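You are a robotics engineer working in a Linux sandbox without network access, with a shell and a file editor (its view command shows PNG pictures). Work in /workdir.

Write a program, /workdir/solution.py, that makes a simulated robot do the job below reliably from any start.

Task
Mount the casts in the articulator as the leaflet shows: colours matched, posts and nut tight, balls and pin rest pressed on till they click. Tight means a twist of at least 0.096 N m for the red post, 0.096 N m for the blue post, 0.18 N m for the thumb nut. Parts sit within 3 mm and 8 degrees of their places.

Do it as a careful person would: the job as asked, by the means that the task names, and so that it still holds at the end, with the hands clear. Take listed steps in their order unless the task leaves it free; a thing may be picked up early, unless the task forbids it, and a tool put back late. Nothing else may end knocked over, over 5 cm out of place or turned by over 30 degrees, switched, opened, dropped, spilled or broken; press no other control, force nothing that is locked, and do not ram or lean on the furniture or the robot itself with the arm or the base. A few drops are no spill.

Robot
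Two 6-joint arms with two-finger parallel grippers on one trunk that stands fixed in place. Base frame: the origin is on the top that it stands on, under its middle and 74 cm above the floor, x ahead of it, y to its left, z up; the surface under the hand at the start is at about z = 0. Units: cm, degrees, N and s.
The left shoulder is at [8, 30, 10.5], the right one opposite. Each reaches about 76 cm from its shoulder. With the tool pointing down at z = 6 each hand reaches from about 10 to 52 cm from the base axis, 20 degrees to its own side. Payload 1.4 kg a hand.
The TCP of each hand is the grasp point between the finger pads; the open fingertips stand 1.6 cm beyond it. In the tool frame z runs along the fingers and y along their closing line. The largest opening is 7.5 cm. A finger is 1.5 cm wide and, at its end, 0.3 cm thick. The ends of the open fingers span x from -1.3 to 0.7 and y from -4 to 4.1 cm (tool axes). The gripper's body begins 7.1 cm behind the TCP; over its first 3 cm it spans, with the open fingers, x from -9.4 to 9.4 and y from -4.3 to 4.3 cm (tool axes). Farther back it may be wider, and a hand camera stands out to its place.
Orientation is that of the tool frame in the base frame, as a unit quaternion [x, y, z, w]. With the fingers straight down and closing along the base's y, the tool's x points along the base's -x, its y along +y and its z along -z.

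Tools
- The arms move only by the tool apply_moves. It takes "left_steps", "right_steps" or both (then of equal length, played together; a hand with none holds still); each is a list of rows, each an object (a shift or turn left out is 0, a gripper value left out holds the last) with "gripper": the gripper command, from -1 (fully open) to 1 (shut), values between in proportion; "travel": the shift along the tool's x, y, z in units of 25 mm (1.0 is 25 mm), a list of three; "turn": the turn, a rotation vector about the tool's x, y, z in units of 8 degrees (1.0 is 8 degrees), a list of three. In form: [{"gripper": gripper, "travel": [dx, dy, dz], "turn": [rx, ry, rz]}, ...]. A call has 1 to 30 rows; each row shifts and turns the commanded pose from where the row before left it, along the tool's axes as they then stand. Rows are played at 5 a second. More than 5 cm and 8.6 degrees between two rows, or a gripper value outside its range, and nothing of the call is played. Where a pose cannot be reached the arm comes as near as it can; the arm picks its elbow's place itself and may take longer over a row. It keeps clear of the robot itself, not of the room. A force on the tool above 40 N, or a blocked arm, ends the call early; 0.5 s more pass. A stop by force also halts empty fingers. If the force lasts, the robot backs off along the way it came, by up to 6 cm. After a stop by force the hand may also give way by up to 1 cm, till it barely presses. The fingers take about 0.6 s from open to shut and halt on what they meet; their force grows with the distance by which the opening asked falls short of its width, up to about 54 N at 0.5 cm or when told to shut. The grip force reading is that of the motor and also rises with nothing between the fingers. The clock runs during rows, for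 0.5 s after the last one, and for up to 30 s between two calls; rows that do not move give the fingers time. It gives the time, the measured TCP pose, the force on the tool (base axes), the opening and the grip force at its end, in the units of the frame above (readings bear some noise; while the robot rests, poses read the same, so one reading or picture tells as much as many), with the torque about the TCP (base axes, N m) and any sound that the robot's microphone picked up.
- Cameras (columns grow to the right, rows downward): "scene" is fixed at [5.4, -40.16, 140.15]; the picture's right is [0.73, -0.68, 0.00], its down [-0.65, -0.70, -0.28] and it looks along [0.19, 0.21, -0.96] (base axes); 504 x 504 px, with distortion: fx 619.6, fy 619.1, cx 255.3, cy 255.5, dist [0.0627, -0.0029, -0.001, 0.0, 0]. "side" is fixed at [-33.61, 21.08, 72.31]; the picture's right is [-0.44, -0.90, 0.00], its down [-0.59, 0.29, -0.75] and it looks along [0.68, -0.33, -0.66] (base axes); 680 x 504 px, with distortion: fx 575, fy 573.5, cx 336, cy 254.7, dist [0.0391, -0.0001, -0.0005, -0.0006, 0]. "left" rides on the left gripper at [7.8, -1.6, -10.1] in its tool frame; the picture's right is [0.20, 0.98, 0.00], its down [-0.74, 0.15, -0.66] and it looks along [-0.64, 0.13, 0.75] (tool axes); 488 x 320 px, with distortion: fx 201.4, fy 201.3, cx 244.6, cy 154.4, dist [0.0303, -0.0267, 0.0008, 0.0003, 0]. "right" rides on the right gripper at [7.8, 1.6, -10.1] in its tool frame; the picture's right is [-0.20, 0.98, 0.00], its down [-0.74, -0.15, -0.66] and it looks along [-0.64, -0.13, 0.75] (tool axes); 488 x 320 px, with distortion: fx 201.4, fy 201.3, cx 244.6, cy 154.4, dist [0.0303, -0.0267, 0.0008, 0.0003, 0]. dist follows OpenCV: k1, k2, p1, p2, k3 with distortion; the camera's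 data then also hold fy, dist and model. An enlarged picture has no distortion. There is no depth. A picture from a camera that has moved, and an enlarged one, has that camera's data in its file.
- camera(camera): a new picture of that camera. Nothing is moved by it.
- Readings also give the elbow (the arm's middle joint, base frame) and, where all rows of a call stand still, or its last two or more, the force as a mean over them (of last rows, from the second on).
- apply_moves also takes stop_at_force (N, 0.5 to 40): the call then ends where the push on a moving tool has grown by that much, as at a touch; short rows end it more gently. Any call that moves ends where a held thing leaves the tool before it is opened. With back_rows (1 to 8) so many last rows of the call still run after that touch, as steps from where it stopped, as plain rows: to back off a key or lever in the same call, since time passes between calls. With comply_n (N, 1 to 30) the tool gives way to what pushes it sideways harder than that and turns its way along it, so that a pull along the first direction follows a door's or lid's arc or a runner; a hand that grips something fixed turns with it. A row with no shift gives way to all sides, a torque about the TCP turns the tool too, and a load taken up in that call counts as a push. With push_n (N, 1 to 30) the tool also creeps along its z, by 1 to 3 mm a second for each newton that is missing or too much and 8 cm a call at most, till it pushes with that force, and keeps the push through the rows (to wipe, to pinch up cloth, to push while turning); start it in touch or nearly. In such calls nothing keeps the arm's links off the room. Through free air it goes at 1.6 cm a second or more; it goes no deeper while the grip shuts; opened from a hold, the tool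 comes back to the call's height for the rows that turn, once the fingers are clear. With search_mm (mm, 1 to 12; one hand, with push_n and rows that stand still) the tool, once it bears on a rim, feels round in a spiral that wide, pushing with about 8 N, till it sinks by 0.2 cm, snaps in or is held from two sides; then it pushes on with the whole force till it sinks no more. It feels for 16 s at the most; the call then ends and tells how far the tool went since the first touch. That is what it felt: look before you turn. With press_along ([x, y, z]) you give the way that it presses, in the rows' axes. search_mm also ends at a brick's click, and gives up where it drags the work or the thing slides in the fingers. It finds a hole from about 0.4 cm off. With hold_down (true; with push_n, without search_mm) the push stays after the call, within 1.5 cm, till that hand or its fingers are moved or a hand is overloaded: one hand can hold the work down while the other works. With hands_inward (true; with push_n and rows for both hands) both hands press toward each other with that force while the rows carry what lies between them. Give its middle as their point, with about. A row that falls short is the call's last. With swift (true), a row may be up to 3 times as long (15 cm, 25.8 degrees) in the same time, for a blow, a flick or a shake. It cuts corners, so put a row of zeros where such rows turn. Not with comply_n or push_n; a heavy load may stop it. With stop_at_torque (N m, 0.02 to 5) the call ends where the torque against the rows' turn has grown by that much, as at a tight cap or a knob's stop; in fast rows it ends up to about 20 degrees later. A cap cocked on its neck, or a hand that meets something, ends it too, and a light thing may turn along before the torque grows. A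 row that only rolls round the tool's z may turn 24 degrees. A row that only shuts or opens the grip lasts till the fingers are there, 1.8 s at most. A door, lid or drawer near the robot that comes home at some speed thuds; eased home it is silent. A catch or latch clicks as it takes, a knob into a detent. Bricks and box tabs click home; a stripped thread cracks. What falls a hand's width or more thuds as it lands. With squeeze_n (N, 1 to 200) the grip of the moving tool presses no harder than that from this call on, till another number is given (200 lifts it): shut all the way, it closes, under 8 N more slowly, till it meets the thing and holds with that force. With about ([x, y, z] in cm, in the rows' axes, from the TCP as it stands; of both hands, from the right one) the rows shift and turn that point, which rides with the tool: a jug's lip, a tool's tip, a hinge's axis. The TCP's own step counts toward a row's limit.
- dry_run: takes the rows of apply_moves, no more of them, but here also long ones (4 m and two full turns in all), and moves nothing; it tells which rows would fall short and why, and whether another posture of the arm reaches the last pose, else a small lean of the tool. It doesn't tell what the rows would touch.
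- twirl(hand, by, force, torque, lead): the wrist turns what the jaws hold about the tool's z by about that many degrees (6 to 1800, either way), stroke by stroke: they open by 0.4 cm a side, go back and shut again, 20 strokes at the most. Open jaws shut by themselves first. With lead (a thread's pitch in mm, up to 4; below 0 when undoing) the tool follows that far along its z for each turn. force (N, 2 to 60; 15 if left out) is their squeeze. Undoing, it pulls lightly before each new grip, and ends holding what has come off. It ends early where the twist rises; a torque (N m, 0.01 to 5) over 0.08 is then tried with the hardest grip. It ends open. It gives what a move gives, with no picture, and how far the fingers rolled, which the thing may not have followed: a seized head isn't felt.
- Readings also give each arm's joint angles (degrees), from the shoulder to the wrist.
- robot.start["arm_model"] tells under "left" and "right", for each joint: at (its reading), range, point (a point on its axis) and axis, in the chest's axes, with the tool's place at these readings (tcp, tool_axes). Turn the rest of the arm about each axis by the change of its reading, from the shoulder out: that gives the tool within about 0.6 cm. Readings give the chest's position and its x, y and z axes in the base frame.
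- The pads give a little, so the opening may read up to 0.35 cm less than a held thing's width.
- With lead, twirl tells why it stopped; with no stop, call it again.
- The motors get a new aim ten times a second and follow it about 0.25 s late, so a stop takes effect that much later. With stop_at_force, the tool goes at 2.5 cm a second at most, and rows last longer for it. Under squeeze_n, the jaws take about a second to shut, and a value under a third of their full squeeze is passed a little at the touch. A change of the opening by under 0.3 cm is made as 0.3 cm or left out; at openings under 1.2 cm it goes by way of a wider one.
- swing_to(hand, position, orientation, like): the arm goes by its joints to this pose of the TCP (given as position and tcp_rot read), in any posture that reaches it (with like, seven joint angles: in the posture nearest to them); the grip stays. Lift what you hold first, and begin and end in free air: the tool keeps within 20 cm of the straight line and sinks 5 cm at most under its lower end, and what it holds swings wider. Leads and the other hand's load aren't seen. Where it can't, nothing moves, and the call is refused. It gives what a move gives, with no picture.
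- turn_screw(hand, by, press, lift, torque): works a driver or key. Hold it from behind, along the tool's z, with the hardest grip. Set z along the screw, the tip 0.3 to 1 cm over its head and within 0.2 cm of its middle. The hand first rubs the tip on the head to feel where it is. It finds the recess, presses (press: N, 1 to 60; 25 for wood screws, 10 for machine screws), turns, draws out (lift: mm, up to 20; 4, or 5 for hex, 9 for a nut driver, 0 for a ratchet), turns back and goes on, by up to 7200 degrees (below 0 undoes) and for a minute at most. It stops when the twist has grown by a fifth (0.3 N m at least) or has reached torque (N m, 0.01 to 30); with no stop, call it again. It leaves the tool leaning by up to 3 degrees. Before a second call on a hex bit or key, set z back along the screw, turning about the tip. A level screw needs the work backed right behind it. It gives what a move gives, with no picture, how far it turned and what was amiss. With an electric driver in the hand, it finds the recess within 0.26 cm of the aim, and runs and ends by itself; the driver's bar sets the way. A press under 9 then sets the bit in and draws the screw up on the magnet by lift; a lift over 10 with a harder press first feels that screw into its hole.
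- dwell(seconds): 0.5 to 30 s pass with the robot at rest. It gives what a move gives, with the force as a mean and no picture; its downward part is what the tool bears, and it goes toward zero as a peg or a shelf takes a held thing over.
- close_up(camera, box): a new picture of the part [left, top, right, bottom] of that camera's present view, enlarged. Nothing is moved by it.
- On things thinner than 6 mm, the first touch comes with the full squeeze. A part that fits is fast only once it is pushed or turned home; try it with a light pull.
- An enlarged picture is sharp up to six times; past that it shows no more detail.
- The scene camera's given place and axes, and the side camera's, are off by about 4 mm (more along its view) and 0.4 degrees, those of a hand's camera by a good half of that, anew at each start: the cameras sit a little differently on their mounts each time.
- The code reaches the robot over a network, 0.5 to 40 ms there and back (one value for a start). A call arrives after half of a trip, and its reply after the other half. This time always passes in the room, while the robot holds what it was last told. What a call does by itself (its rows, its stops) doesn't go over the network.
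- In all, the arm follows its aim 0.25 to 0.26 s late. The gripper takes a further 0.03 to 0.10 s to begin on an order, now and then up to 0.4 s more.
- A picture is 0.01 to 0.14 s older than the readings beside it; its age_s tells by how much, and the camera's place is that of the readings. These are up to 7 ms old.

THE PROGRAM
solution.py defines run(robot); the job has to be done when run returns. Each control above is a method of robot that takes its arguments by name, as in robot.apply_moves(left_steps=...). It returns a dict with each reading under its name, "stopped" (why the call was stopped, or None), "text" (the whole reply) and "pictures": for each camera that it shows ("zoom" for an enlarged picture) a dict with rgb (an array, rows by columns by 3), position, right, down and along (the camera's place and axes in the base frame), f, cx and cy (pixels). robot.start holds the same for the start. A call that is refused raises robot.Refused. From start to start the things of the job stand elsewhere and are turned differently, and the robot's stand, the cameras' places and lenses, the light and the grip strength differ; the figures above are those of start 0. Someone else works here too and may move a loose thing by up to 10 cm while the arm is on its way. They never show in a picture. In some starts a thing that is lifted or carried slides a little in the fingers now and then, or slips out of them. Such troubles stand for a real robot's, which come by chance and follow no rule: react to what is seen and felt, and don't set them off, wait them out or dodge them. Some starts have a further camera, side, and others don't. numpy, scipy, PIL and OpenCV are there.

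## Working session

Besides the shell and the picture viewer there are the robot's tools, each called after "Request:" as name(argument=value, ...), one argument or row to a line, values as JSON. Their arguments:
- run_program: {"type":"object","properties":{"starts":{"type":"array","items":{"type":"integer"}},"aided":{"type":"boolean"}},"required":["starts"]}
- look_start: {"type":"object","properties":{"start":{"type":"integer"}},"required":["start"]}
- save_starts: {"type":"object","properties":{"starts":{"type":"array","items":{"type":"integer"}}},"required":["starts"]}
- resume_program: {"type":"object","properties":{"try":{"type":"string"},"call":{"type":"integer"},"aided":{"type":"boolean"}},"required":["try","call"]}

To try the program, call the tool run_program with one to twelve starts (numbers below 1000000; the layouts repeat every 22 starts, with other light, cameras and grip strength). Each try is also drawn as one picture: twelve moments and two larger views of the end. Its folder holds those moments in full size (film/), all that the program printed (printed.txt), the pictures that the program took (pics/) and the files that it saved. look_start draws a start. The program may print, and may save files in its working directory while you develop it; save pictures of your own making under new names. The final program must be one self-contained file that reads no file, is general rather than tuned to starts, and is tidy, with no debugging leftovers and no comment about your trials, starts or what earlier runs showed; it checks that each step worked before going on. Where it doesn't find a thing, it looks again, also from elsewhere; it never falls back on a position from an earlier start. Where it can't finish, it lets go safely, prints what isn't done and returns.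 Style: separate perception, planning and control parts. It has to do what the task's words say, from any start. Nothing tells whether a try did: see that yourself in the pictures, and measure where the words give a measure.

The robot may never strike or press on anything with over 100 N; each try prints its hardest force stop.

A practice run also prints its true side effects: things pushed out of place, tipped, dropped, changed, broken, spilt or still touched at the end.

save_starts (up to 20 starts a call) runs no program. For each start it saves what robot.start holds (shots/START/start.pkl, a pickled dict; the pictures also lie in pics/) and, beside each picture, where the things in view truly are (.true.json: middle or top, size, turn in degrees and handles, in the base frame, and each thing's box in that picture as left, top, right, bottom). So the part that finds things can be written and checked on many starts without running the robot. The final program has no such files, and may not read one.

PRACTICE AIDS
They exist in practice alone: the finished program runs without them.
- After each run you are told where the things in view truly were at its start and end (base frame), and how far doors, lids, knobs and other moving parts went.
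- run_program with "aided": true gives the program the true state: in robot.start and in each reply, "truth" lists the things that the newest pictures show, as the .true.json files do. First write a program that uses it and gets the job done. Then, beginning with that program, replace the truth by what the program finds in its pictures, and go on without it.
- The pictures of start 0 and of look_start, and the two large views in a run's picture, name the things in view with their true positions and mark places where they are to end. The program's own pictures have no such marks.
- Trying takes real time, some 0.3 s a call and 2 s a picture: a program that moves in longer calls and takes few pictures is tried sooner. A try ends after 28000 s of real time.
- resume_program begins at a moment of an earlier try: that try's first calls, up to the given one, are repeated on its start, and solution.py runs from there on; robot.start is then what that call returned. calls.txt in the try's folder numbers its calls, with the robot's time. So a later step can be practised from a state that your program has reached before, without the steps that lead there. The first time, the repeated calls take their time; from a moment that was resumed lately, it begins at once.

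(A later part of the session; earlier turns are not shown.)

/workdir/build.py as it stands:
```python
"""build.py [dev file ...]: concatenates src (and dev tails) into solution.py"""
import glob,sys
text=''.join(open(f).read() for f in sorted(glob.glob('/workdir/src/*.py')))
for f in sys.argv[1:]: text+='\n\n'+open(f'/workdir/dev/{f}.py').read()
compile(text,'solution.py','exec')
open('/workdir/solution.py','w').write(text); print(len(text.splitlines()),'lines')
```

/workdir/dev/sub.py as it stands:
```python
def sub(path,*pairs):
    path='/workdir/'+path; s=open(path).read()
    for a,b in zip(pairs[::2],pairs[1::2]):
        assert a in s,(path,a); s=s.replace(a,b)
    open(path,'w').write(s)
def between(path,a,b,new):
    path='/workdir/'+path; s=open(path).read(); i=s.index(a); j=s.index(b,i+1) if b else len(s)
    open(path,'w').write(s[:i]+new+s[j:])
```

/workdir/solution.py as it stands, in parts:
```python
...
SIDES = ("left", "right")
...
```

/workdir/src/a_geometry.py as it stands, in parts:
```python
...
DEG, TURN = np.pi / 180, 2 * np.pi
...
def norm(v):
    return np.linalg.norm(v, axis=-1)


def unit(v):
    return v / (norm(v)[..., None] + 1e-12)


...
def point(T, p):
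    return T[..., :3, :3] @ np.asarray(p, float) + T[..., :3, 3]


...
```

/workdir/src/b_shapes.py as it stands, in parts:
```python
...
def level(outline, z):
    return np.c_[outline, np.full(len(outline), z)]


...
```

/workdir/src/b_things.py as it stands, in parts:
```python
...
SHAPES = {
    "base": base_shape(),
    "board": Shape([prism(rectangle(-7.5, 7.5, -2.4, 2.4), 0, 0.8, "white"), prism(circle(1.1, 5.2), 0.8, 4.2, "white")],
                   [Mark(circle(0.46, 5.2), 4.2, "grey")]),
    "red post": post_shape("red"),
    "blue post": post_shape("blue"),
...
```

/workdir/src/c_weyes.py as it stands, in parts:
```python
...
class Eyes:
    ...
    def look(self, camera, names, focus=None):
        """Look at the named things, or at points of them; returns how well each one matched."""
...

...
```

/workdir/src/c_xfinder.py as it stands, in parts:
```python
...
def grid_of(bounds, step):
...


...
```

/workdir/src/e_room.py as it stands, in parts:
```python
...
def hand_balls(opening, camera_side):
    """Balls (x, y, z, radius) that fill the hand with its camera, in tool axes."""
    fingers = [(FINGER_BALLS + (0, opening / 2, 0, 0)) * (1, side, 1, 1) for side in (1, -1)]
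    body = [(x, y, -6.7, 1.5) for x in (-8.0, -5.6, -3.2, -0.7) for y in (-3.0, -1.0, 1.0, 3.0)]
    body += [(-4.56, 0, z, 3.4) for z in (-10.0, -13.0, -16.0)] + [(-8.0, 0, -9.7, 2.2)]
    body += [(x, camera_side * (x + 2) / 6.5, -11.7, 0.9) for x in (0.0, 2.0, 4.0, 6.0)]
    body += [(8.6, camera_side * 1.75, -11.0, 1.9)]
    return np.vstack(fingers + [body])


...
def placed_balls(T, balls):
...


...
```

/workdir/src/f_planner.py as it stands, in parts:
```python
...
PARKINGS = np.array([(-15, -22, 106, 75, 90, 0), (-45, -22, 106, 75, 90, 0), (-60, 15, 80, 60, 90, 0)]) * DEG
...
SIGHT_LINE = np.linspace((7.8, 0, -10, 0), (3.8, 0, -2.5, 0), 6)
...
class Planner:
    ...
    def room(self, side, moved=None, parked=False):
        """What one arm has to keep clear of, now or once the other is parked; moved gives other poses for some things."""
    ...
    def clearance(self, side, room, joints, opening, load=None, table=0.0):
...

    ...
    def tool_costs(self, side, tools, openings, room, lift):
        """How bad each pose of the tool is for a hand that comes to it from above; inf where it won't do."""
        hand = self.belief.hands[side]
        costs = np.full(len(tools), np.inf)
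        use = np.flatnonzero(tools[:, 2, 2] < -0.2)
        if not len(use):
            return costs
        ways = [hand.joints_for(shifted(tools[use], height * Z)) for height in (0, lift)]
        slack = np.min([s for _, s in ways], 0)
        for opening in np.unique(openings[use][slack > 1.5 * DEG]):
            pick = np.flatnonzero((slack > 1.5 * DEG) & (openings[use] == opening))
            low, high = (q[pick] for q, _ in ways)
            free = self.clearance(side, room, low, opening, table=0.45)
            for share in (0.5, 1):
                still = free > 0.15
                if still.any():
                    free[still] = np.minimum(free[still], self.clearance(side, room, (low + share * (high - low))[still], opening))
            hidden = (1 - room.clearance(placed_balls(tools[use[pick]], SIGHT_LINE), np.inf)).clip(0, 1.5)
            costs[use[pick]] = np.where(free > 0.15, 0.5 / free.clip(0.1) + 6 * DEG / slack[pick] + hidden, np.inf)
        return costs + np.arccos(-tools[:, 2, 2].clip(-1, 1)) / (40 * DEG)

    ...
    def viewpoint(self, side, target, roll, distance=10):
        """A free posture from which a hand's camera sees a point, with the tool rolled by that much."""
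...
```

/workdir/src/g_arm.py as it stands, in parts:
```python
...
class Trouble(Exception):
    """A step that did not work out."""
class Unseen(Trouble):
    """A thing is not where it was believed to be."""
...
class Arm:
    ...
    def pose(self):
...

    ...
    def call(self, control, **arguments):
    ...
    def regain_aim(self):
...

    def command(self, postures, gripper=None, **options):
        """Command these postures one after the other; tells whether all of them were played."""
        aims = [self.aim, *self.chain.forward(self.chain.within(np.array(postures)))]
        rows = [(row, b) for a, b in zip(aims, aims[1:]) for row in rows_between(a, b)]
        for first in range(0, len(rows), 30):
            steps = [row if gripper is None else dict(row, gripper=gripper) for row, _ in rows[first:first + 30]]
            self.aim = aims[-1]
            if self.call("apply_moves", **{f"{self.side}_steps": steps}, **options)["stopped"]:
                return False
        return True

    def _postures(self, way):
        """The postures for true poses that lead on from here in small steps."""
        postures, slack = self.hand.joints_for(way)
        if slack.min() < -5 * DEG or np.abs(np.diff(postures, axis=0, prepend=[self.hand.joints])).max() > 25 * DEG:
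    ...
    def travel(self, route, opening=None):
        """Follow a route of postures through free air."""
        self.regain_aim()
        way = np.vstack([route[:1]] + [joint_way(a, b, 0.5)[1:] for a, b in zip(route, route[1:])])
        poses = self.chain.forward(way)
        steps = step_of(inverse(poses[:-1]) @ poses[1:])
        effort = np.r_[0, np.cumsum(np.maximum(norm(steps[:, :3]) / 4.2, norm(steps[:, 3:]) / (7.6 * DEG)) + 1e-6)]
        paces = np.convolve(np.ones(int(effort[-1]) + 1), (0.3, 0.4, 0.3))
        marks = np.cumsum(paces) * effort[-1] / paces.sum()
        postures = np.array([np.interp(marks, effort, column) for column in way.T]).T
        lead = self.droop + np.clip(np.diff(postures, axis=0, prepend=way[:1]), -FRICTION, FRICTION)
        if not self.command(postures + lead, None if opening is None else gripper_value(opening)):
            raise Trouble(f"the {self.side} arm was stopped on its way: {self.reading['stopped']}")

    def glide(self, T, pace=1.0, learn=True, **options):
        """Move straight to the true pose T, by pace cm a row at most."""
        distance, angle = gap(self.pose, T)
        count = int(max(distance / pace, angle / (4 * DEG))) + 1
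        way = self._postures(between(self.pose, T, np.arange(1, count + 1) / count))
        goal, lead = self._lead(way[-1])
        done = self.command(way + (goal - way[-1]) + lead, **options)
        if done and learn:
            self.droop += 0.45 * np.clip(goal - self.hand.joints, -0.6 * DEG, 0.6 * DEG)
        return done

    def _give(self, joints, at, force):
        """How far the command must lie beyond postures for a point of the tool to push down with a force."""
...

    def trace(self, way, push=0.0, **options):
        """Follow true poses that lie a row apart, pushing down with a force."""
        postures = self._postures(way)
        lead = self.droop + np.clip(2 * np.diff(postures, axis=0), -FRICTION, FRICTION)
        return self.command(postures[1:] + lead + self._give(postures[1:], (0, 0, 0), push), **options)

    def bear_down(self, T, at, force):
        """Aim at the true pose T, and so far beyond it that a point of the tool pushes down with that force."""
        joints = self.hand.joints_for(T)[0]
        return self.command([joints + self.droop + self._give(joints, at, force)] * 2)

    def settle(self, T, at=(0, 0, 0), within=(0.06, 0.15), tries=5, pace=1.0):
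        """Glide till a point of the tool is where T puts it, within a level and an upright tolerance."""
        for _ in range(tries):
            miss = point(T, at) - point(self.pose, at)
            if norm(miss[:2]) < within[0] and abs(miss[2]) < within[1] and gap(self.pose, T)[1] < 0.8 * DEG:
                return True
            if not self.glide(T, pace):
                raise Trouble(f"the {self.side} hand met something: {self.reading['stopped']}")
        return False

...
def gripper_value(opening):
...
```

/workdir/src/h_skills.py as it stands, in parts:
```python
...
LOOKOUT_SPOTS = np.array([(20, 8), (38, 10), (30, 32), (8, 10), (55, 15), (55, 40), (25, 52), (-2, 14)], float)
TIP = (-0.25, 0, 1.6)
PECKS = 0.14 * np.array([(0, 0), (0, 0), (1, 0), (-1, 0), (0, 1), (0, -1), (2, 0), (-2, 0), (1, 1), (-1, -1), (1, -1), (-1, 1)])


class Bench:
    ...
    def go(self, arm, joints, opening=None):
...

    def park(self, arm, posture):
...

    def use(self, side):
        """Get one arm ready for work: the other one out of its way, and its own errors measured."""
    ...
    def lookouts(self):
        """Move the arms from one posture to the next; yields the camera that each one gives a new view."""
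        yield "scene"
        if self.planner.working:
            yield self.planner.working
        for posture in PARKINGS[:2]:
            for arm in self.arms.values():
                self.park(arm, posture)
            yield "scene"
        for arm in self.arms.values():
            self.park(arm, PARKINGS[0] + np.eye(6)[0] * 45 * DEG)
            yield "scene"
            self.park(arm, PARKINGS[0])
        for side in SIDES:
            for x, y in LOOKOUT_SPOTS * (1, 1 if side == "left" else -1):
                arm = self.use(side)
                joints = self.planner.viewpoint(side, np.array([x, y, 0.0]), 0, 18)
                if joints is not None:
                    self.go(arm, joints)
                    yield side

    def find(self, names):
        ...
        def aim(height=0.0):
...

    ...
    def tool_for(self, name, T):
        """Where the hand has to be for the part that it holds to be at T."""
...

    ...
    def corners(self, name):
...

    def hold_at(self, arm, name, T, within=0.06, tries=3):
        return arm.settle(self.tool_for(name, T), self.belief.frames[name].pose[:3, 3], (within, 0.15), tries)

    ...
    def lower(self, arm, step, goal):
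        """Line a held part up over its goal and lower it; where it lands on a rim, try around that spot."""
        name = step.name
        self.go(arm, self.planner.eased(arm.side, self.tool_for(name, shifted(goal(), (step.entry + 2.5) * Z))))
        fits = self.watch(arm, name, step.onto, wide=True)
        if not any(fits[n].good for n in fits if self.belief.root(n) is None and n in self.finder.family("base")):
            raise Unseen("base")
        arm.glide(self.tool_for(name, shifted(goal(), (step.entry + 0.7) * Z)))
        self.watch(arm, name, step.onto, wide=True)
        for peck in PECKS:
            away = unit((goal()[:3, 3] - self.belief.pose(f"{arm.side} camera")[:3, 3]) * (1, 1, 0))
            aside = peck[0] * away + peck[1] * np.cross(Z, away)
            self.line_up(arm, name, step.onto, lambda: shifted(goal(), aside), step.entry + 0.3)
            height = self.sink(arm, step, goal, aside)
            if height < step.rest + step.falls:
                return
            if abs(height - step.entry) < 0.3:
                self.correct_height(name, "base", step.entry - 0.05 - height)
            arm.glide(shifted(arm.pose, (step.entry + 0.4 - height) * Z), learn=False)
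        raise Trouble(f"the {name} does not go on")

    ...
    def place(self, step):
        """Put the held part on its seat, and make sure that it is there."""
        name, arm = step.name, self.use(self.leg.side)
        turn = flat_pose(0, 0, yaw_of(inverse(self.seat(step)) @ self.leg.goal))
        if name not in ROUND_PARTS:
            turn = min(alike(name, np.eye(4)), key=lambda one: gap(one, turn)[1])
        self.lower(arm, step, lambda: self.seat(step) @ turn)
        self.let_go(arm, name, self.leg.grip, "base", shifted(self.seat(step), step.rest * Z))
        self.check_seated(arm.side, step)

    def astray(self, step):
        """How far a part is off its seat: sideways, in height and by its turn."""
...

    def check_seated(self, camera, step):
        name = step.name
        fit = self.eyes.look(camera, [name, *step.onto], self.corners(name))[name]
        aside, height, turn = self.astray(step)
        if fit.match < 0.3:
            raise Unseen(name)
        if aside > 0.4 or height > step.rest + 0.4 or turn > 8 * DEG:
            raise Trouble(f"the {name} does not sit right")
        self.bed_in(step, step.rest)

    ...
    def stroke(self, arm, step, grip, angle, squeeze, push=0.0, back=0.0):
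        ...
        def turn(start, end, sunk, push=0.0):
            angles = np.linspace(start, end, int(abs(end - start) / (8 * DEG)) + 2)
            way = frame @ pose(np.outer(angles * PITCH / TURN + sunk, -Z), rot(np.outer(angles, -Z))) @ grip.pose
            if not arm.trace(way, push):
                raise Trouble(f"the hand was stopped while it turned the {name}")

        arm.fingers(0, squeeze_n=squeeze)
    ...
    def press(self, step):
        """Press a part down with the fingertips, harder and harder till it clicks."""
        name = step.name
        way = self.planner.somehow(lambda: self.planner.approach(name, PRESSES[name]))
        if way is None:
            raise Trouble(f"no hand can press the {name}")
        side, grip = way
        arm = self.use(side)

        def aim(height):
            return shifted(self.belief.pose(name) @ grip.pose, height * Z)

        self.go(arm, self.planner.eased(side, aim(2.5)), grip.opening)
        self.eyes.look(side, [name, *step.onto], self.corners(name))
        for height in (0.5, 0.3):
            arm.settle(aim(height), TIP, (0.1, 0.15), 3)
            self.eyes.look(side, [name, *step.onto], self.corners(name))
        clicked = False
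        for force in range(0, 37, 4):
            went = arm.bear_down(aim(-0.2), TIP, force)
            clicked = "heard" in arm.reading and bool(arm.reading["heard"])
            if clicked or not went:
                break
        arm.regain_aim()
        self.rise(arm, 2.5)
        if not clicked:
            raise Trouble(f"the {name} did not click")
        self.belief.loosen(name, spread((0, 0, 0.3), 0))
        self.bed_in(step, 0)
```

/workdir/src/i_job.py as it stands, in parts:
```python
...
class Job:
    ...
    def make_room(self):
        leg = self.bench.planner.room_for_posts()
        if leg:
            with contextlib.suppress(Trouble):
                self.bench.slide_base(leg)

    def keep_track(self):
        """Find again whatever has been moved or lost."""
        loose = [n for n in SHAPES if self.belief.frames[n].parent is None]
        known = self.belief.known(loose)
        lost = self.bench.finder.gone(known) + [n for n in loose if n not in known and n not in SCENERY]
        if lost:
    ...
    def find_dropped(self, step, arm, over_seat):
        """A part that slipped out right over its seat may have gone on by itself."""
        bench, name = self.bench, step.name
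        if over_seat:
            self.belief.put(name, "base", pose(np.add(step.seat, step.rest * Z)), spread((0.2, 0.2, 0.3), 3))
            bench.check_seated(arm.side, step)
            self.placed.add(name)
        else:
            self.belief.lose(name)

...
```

```bash
cd /workdir; for s in 16 2 3 9; do echo == $s; head -1 runs/031_start$s/log.txt | cut -c1-100; grep -E "TROUBLE|DONE|CRASH|gone" runs/031_start$s/log.txt | cut -c1-150 | head -14; done; ls -la --time-style=full-iso runs/031_start16 | head -20; nproc
```

```text
== 16
[0 0s] survey
[133 241s] DONE blue post cpu 64 17:26
[227 401s] DONE red post cpu 76 17:29
[253 427s] DONE beam cpu 80 17:30
[312 483s] DONE blue ball cpu 99 17:32
[363 537s] DONE red ball cpu 105 17:33
[394 564s] DONE green plate cpu 112 17:34
[432 600s] DONE pin rest cpu 116 17:35
[479 650s] |||TROUBLE in check_seated : the lower cast is not where it was @ ['check_seated']
[517 723s] |||||TROUBLE in sight : the lower cast is not where it was @ ['sight']
[604 873s] |||TROUBLE in next_leg : no hand can bring the lower cast to its place @ ['next_leg']
[608 879s]    gone ['lower cast']
[642 943s] |||||TROUBLE in sight : the lower cast is not where it was @ ['sight']
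[676 1011s] |||||TROUBLE in sight : the lower cast is not where it was @ ['sight']
[703 1059s] |||||TROUBLE in sight : the lower cast is not where it was @ ['sight']
== 2
[0 0s] survey
[130 221s] DONE blue post cpu 50 17:25
[230 383s] DONE red post cpu 59 17:29
[264 413s] DONE beam cpu 67 17:30
[348 497s] DONE blue ball cpu 77 17:32
[399 556s] DONE red ball cpu 88 17:34
[425 594s] |||TROUBLE in take : the fingers missed the green plate @ ['take']
[635 765s] |||TROUBLE in lower : the green plate does not go on @ ['lower']
[677 810s] DONE green plate cpu 140 17:44
[741 879s] DONE pin rest cpu 156 17:46
[772 906s] DONE lower cast cpu 163 17:47
[792 932s] |||TROUBLE in take : the fingers missed the wax bite @ ['take']
[798 939s] ||||TROUBLE in reach_for : the right arm was stopped on its way: stopped in row 6 (right hand): the arm was blocked (arm near the robot's b
[822 961s] |||TROUBLE in take : the fingers missed the wax bite @ ['take']
[828 967s] ||||TROUBLE in reach_for : the right arm was stopped on its way: stopped in row 4 (right hand): the arm was blocked (arm near the robot's b
== 3
[0 0s] survey
[128 218s] DONE blue post cpu 50 17:25
[233 384s] DONE red post cpu 60 17:28
[266 412s] DONE beam cpu 64 17:29
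[407 511s] |||TROUBLE in lower : the blue ball does not go on @ ['lower']
[460 551s] DONE blue ball cpu 86 17:34
[504 596s] DONE red ball cpu 91 17:35
[522 617s] |||TROUBLE in take : the fingers missed the green plate @ ['take']
[528 623s] ||||TROUBLE in reach_for : the left arm was stopped on its way: stopped in row 3 (left hand): the arm was blocked (arm near the robot's bod
[549 642s] |||TROUBLE in take : the fingers missed the green plate @ ['take']
[570 666s] |||TROUBLE in take : the fingers missed the green plate @ ['take']
[591 689s] |||TROUBLE in take : the fingers missed the green plate @ ['take']
[597 699s] ||||TROUBLE in reach_for : the left arm was stopped on its way: stopped in row 22 (left hand): the force on the tool passed its limit at 52
[636 751s] ||||TROUBLE in reach_for : the left arm was stopped on its way: stopped in row 4 (left hand): the force on the tool passed its limit at 41 
== 9
[0 0s] survey
[313 241s] |||TROUBLE in lower : the blue post does not go on @ ['lower']
[565 450s] |||TROUBLE in lower : the blue post does not go on @ ['lower']
[582 505s]    gone ['blue post', 'green plate']
[609 541s] |||TROUBLE in find : something is in the right arm's way @ ['find', 'lookouts', 'park', 'go', 'route']
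[613 544s]    gone ['wax bite']
[647 586s] |||TROUBLE in find : something is in the right arm's way @ ['find', 'lookouts', 'park', 'go', 'route']
[681 619s] |||TROUBLE in find : something is in the right arm's way @ ['find', 'lookouts', 'park', 'go', 'route']
[685 622s]    gone ['wax bite']
[725 688s] |||TROUBLE in find : something is in the right arm's way @ ['find', 'lookouts', 'park', 'go', 'route']
[756 718s] |||TROUBLE in find : something is in the right arm's way @ ['find', 'lookouts', 'park', 'go', 'route']
total 63580
drwxr-xr-x  5 agent agent    4096 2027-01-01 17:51:45.438535769 +0000 .
drwxr-xr-x 50 agent agent    4096 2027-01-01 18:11:05.810584712 +0000 ..
-rw-r--r--  1 agent agent   16398 1970-01-01 00:00:00.000000000 +0000 calls.txt
-rw-r--r--  1 agent agent 7477616 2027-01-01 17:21:48.320387763 +0000 cp_0.pkl
-rw-r--r--  1 agent agent 7782053 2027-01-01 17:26:00.142470591 +0000 cp_1.pkl
-rw-r--r--  1 agent agent 7782073 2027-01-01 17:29:41.278479918 +0000 cp_2.pkl
-rw-r--r--  1 agent agent 7818100 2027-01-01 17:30:25.570481786 +0000 cp_3.pkl
-rw-r--r--  1 agent agent 7885154 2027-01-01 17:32:14.508089827 +0000 cp_4.pkl
-rw-r--r--  1 agent agent 8266197 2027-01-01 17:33:41.822490064 +0000 cp_5.pkl
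-rw-r--r--  1 agent agent 8268441 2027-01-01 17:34:32.838217778 +0000 cp_6.pkl
-rw-r--r--  1 agent agent 8307640 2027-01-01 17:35:37.510494944 +0000 cp_7.pkl
drwxr-xr-x  2 agent agent    4096 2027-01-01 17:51:45.362535766 +0000 film
-rw-r--r--  1 agent agent 1237221 1970-01-01 00:00:00.000000000 +0000 film.png
-rw-r--r--  1 agent agent   33409 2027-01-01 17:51:05.495755002 +0000 log.txt
drwxr-xr-x  2 agent agent   12288 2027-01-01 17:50:54.122533605 +0000 looks
drwxr-xr-x  2 agent agent   28672 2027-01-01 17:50:53.868890026 +0000 pics
-rw-r--r--  1 agent agent     138 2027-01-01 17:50:57.196187825 +0000 printed.txt
-rw-r--r--  1 agent agent  136899 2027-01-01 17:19:38.714874842 +0000 solution.py
2
```

```bash
cd /workdir; rm -rf runs/0[0-2]*/looks runs/0[0-2]*/pics; cat > /tmp/e.py <<'EOF'
import sys; sys.path.insert(0,'/workdir/dev')
from sub import *
sub('src/g_arm.py',
'''        """Command these postures one after the other; tells whether all of them were played."""''',
'''        """Command these postures one after the other."""''',
'''            if self.call("apply_moves", **{f"{self.side}_steps": steps}, **options)["stopped"]:
                return False
        return True
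''','''            if self.call("apply_moves", **{f"{self.side}_steps": steps})["stopped"]:
                raise Trouble(f"the {self.side} arm was {self.reading['stopped']}")
''',
'def command(self, postures, gripper=None, **options):','def command(self, postures, gripper=None):',
'''        if not self.command(postures + lead, None if opening is None else gripper_value(opening)):
            raise Trouble(f"the {self.side} arm was stopped on its way: {self.reading['stopped']}")
''','''        self.command(postures + lead, None if opening is None else gripper_value(opening))
''',
'def glide(self, T, pace=1.0, learn=True, **options):','def glide(self, T, pace=1.0, learn=True):',
'''        done = self.command(way + (goal - way[-1]) + lead, **options)
        if done and learn:''','''        self.command(way + (goal - way[-1]) + lead)
        if learn:''',
'''0.6 * DEG, 0.6 * DEG)
        return done
''','''0.6 * DEG, 0.6 * DEG)
''',
'def trace(self, way, push=0.0, **options):','def trace(self, way, push=0.0):',
'        return self.command(postures[1:] + lead + self._give(postures[1:], (0, 0, 0), push), **options)','        self.command(postures[1:] + lead + self._give(postures[1:], (0, 0, 0), push))',
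'        return self.command([joints + self.droop','        self.command([joints + self.droop',
'''                return True
            if not self.glide(T, pace):
                raise Trouble(f"the {self.side} hand met something: {self.reading['stopped']}")
        return False
''','''                return
            self.glide(T, pace)
''')
sub('src/h_skills.py',
'''PECKS = 0.14 * np.array([(0, 0), (0, 0), (1, 0), (-1, 0), (0, 1), (0, -1), (2, 0), (-2, 0), (1, 1), (-1, -1), (1, -1), (-1, 1)])
''','''PECKS = 16


class Hunt:
    """Where a part goes on, counted from where it seems to; each miss makes a spot less likely."""
    SPOTS = level(grid_of([(-0.45, -0.45), (0.46, 0.46)], 0.03), 0)

    def __init__(self):
        self.odds = self.near(np.zeros(3), 0.12)

    def near(self, spots, width=0.06):
        return np.exp(-(norm(self.SPOTS - spots) / width) ** 2 / 2)

    def best(self):
        return self.SPOTS[(self.near(self.SPOTS[:, None]) @ self.odds).argmax()]

    def missed(self, spot):
        self.odds *= 1 - 0.9 * self.near(spot)
''',
'''        return arm.settle(self.tool_for(name, T)''','''        arm.settle(self.tool_for(name, T)''',
'''        for peck in PECKS:
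            away = unit((goal()[:3, 3] - self.belief.pose(f"{arm.side} camera")[:3, 3]) * (1, 1, 0))
            aside = peck[0] * away + peck[1] * np.cross(Z, away)
''','''        hunt = Hunt()
        for _ in range(PECKS):
            aside = hunt.best()
''',
'''            if abs(height - step.entry) < 0.3:
''','''            hunt.missed((self.belief.pose(name)[:3, 3] - goal()[:3, 3]) * (1, 1, 0))
            if abs(height - step.entry) < 0.3:
''',
'''        self.check_seated(arm.side, step)

    def astray''','''        self.check_seated(arm, step)

    def astray''',
'''    def check_seated(self, camera, step):
        name = step.name
        fit = self.eyes.look(camera, [name, *step.onto], self.corners(name))[name]
        aside, height, turn = self.astray(step)
        if fit.match < 0.3:
            raise Unseen(name)
''','''    def views_of(self, arm, name):
        """Yields cameras that see a thing, the hand's from one side after the other."""
        yield arm.side
        yield "scene"
        for roll in (0, 60, -60):
            joints = self.planner.viewpoint(arm.side, point(self.belief.pose(name), SHAPES[name].centre), roll)
            if joints is not None:
                self.go(arm, joints)
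                yield arm.side

    def check_seated(self, arm, step):
        name = step.name
        fits = (self.eyes.look(camera, [name, *step.onto], self.corners(name))[name] for camera in self.views_of(arm, name))
        if not any(fit.good and fit.match > 0.35 for fit in fits):
            raise Unseen(name)
        aside, height, turn = self.astray(step)
''',
'''            if not arm.trace(way, push):
                raise Trouble(f"the hand was stopped while it turned the {name}")
''','''            arm.trace(way, push)
''',
'''        clicked = False
        for force in range(0, 37, 4):
            went = arm.bear_down(aim(-0.2), TIP, force)
            clicked = "heard" in arm.reading and bool(arm.reading["heard"])
            if clicked or not went:
                break
        arm.regain_aim()
''','''        with contextlib.suppress(Trouble):
            for force in range(0, 37, 4):
                arm.bear_down(aim(-0.2), TIP, force)
                if arm.reading.get("heard"):
                    break
        clicked = arm.reading.get("heard")
        arm.regain_aim()
''')
sub('src/i_job.py','bench.check_seated(arm.side, step)','bench.check_seated(arm, step)')
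sub('src/f_planner.py','''hidden = (1 - room.clearance(placed_balls(tools[use[pick]], SIGHT_LINE), np.inf)).clip(0, 1.5)''',
'''hidden = 2 * (1.2 - room.clearance(placed_balls(tools[use[pick]], SIGHT_LINE), np.inf)).clip(0, 1.5)''')
sub('src/e_room.py','(8.6, camera_side * 1.75, -11.0, 1.9)','(8.6, camera_side * 1.75, -11.0, 2.4)')
EOF
python3 /tmp/e.py; grep -n "class Fit" -A16 src/c_vision.py; grep -n "heard" runs/031_start16/log.txt | head; python3 build.py; python3 dev/lint.py | tail -5; cd dev; time python3 feas.py 2>&1 | cut -c1-220 | tail -50
```

```text
130:class Fit:
131-    """A shape's pose in the camera's frame, and what the picture alone says about a step from it."""
132-    pose: np.ndarray
133-    information: np.ndarray
134-    gradient: np.ndarray
135-    match: float
136-    length: float
137-
138-    @property
139-    def good(self):
140-        return self.match > 0.45 and self.length > 2
141-
142-
143-def first_guess(picture, outlines, poses, covariance, groups, scale):
144-    """Steps that shift each group of outlines in turn onto the picture's edges."""
145-    steps = np.zeros(len(covariance))
146-    for group in groups:
241:[311 482s]     > apply_moves {'heard': 'snap'}
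287:[362 536s]     > apply_moves {'heard': 'snap'}
355:[431 599s]     > apply_moves {'heard': 'snap'}
2685 lines
attr? close_up 866
attr? close_up 870
attr? Refused 2028
long lines 37 of 2685
0 [ 28. -14.] 133 bp:r2/r198 rp:r2/r198 b:r2 bb:r2(skew10)(P-60)!+l5 rb:r5 gp:r4 pr:r3 lc:r7 wb:r6 uc:r3 op:r3 ua:l2+r3 ip:r4 tn:r4/r198 6s
1 [32. -1.] 96 bp:l2/l198 rp:l2/l198 b:l3 bb:l5 rb:r3+r5 gp:r4 pr:l3 lc:r4 wb:r5 uc:r3 op:r3 ua:l5 ip:l4 tn:r3/r156 5s
2 [35.  8.] -137 bp:l3/l198 rp:l3/l198 b:l7 bb:l3+r5 rb:l5 gp:r2+r4 pr:l4 lc:l6 wb:r4+l5 uc:l3 op:l3 ua:l4 ip:l4 tn:l3/l174 6s
3 [39. 12.] -14 bp:l3/l198 rp:l3/l198 b:l3 bb:l6 rb:l5 gp:l2+l3 pr:l5 lc:r6 wb:r2+l4 uc:l4 op:l3 ua:l4+l5 ip:l4 tn:l3/l162 5s
4 [27. 24.] 176 bp:l2/l198 rp:l3/l198 b:l3 bb:l2(skew-10)+l7 rb:r6 gp:l5 pr:l4 lc:l2+l5 wb:l4+l4 uc:l3 op:l2 ua:l4+l4 ip:l4 tn:l3/l198 7s
5 [24. 12.] -169 bp:l2/l198 rp:l2/l198 b:l2 bb:l5 rb:r5 gp:r2+r3 pr:l4 lc:r4 wb:r2+l5 uc:l4 op:l3 ua:l2+l5 ip:l4 tn:l3/l198 6s
50 [35. 21.] -139 bp:l2/l198 rp:l3/l198 b:l3 bb:l5 rb:l6 gp:l4 pr:l3 lc:l2+l6 wb:l6 uc:l2 op:l2 ua:l8 ip:l4 tn:l3/l198 5s
51 [ 31. -10.] 39 bp:r2/r198 rp:r2/r198 b:r3 bb:r3+l5 rb:r5 gp:r4 pr:l4 lc:r6 wb:r5 uc:r4 op:r3 ua:l3 ip:r4 tn:r3/r198 6s
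8 [34.  8.] 111 bp:l3/l198 rp:l3/l198 b:l3 bb:l5 rb:r6 gp:l4 pr:l5 lc:l6 wb:r2+l4 uc:l3 op:l3 ua:l4+r3 ip:l4 tn:r3/l186 5s
9 [26. 24.] 158 SLIDE l2 bp:l2/l198 rp:l2/l198 b:l2 bb:l2+r5 rb:r2+r5 gp:r2+l4 pr:l4 lc:l6 wb:l6 uc:l3 op:l4 ua:l3+l5 ip:l4 tn:l3/l198 7s
10 [36. 11.] 145 bp:l2/l198 rp:l3/l198 b:l3 bb:l5 rb:l3+l5 gp:l4 pr:l3 lc:r4 wb:r3+l4 uc:l3 op:l3 ua:l7+r3 ip:l4 tn:l3/l180 8s
11 [35. 14.] 76 bp:l2/l198 rp:l2/l198 b:l2 bb:l5 rb:r5 gp:l4 pr:l3 lc:l2+l4 wb:l4 uc:l3 op:l3 ua:l3+l3 ip:l4 tn:r5!/l198 6s
12 [31.  8.] -96 bp:l2/l198 rp:l2/l198 b:l3 bb:l5 rb:l5 gp:r4 pr:l4 lc:r6 wb:r4 uc:r5 op:r3 ua:l5 ip:l4 tn:l3/l198 4s
13 [39. 17.] -93 bp:l3/l198 rp:l2/l198 b:l3 bb:l5 rb:r2+r4 gp:l2+l4 pr:l4 lc:l3+l6 wb:l5 uc:l3 op:l3 ua:l4 ip:l4 tn:l3/l192 9s
14 [30. 17.] -141 bp:l2/l198 rp:l2/l198 b:l3 bb:l7 rb:r5 gp:r4 pr:l5 lc:l6 wb:r2+l5 uc:l3 op:l2 ua:l5 ip:l4 tn:l3/l198 5s
15 [36. 14.] 122 bp:l3/l198 rp:l3/l198 b:l3 bb:l4+r5 rb:r5 gp:l2+r3 pr:l4 lc:l7 wb:l4 uc:l5 op:l7 ua:l3+l4 ip:l4 tn:l4/l198 6s
16 [19. -3.] 102 bp:l2/l198 rp:l2/l198 b:l3 bb:l5 rb:r5 gp:r4 pr:l3 lc:r2+r4 wb:r4 uc:r3 op:r2 ua:l7 ip:l4 tn:r3/r198 6s
17 [33. 18.] -78 bp:l2/l198 rp:l2/l198 b:l3 bb:l5 rb:l5 gp:l4 pr:l4 lc:l4+l6 wb:r5 uc:r6 op:l3 ua:l5 ip:l4 tn:l3/l198 6s
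18 [ 22. -22.] 124 SLIDE r3 bp:r2/r198 rp:r2/r198 b:r3 bb:l5 rb:r3(P-45)+l5(P-45) gp:r4 pr:l4 lc:r3+r6 wb:r4 uc:r6+r3 op:r3 ua:l2+r4 ip:r4 tn:r3/r198 9s
19 [17.  7.] -73 bp:l2/l198 rp:l2/l198 b:l2 bb:l2+r5 rb:r5 gp:r5 pr:l4 lc:l2+l5 wb:r5 uc:r3 op:r3 ua:l4 ip:l4 tn:l3/l198 6s
20 [34.  9.] -59 bp:l3/l198 rp:l2/l198 b:l3 bb:l3+l5 rb:l6 gp:l5 pr:l3 lc:l2+l5 wb:r1(skew-10)+r5 uc:l3 op:l4 ua:l5 ip:l4 tn:r3/l192 8s
21 [37.  8.] 20 bp:l2/l198 rp:l2/l198 b:l3 bb:l5 rb:l2(skew-10)+l2+r5 gp:l4 pr:l4 lc:l6 wb:r5+l4 uc:l3 op:l3 ua:l5 ip:l4 tn:l3/l162 7s
real	2m18.391s
user	2m17.401s
sys	0m0.166s
```

```bash
cd /workdir; cat > /tmp/e.py <<'EOF'
import sys; sys.path.insert(0,'/workdir/dev')
from sub import *
sub('src/h_skills.py',
'''        name = step.name
        fits = (self.eyes.look(camera, [name, *step.onto], self.corners(name))[name] for camera in self.views_of(arm, name))
        if not any(fit.good and fit.match > 0.35 for fit in fits):
            raise Unseen(name)
''','''        name, match = step.name, 0
        for camera in self.views_of(arm, name):
            fit = self.eyes.look(camera, [name, *step.onto], self.corners(name))[name]
            match = max(match, fit.match * (fit.length > 1))
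            if fit.good:
                break
        if match < 0.33:
            raise Unseen(name)
''',
'''        for posture in PARKINGS[:2]:
            for arm in self.arms.values():
                self.park(arm, posture)
            yield "scene"
        for arm in self.arms.values():
            self.park(arm, PARKINGS[0] + np.eye(6)[0] * 45 * DEG)
            yield "scene"
            self.park(arm, PARKINGS[0])
        for side in SIDES:
            for x, y in LOOKOUT_SPOTS * (1, 1 if side == "left" else -1):
                arm = self.use(side)
                joints = self.planner.viewpoint(side, np.array([x, y, 0.0]), 0, 18)
                if joints is not None:
                    self.go(arm, joints)
                    yield side
''','''        for swings in ((0, 0), (-30, -30), (45, -30), (-30, 45)):
            for swing, side in sorted(zip(swings, SIDES)):
                with contextlib.suppress(Trouble):
                    self.park(self.arms[side], PARKINGS[0] + np.eye(6)[0] * swing * DEG)
            yield "scene"
        for side in SIDES:
            for x, y in LOOKOUT_SPOTS * (1, 1 if side == "left" else -1):
                with contextlib.suppress(Trouble):
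                    self.go(self.use(side), self.planner.viewpoint(side, np.array([x, y, 0.0]), 0, 18))
                    yield side
''')
EOF
python3 /tmp/e.py; python3 build.py spy tr; python3 dev/lint.py | tail -3
```

```text
2844 lines
attr? close_up 870
attr? Refused 2028
long lines 36 of 2684
```

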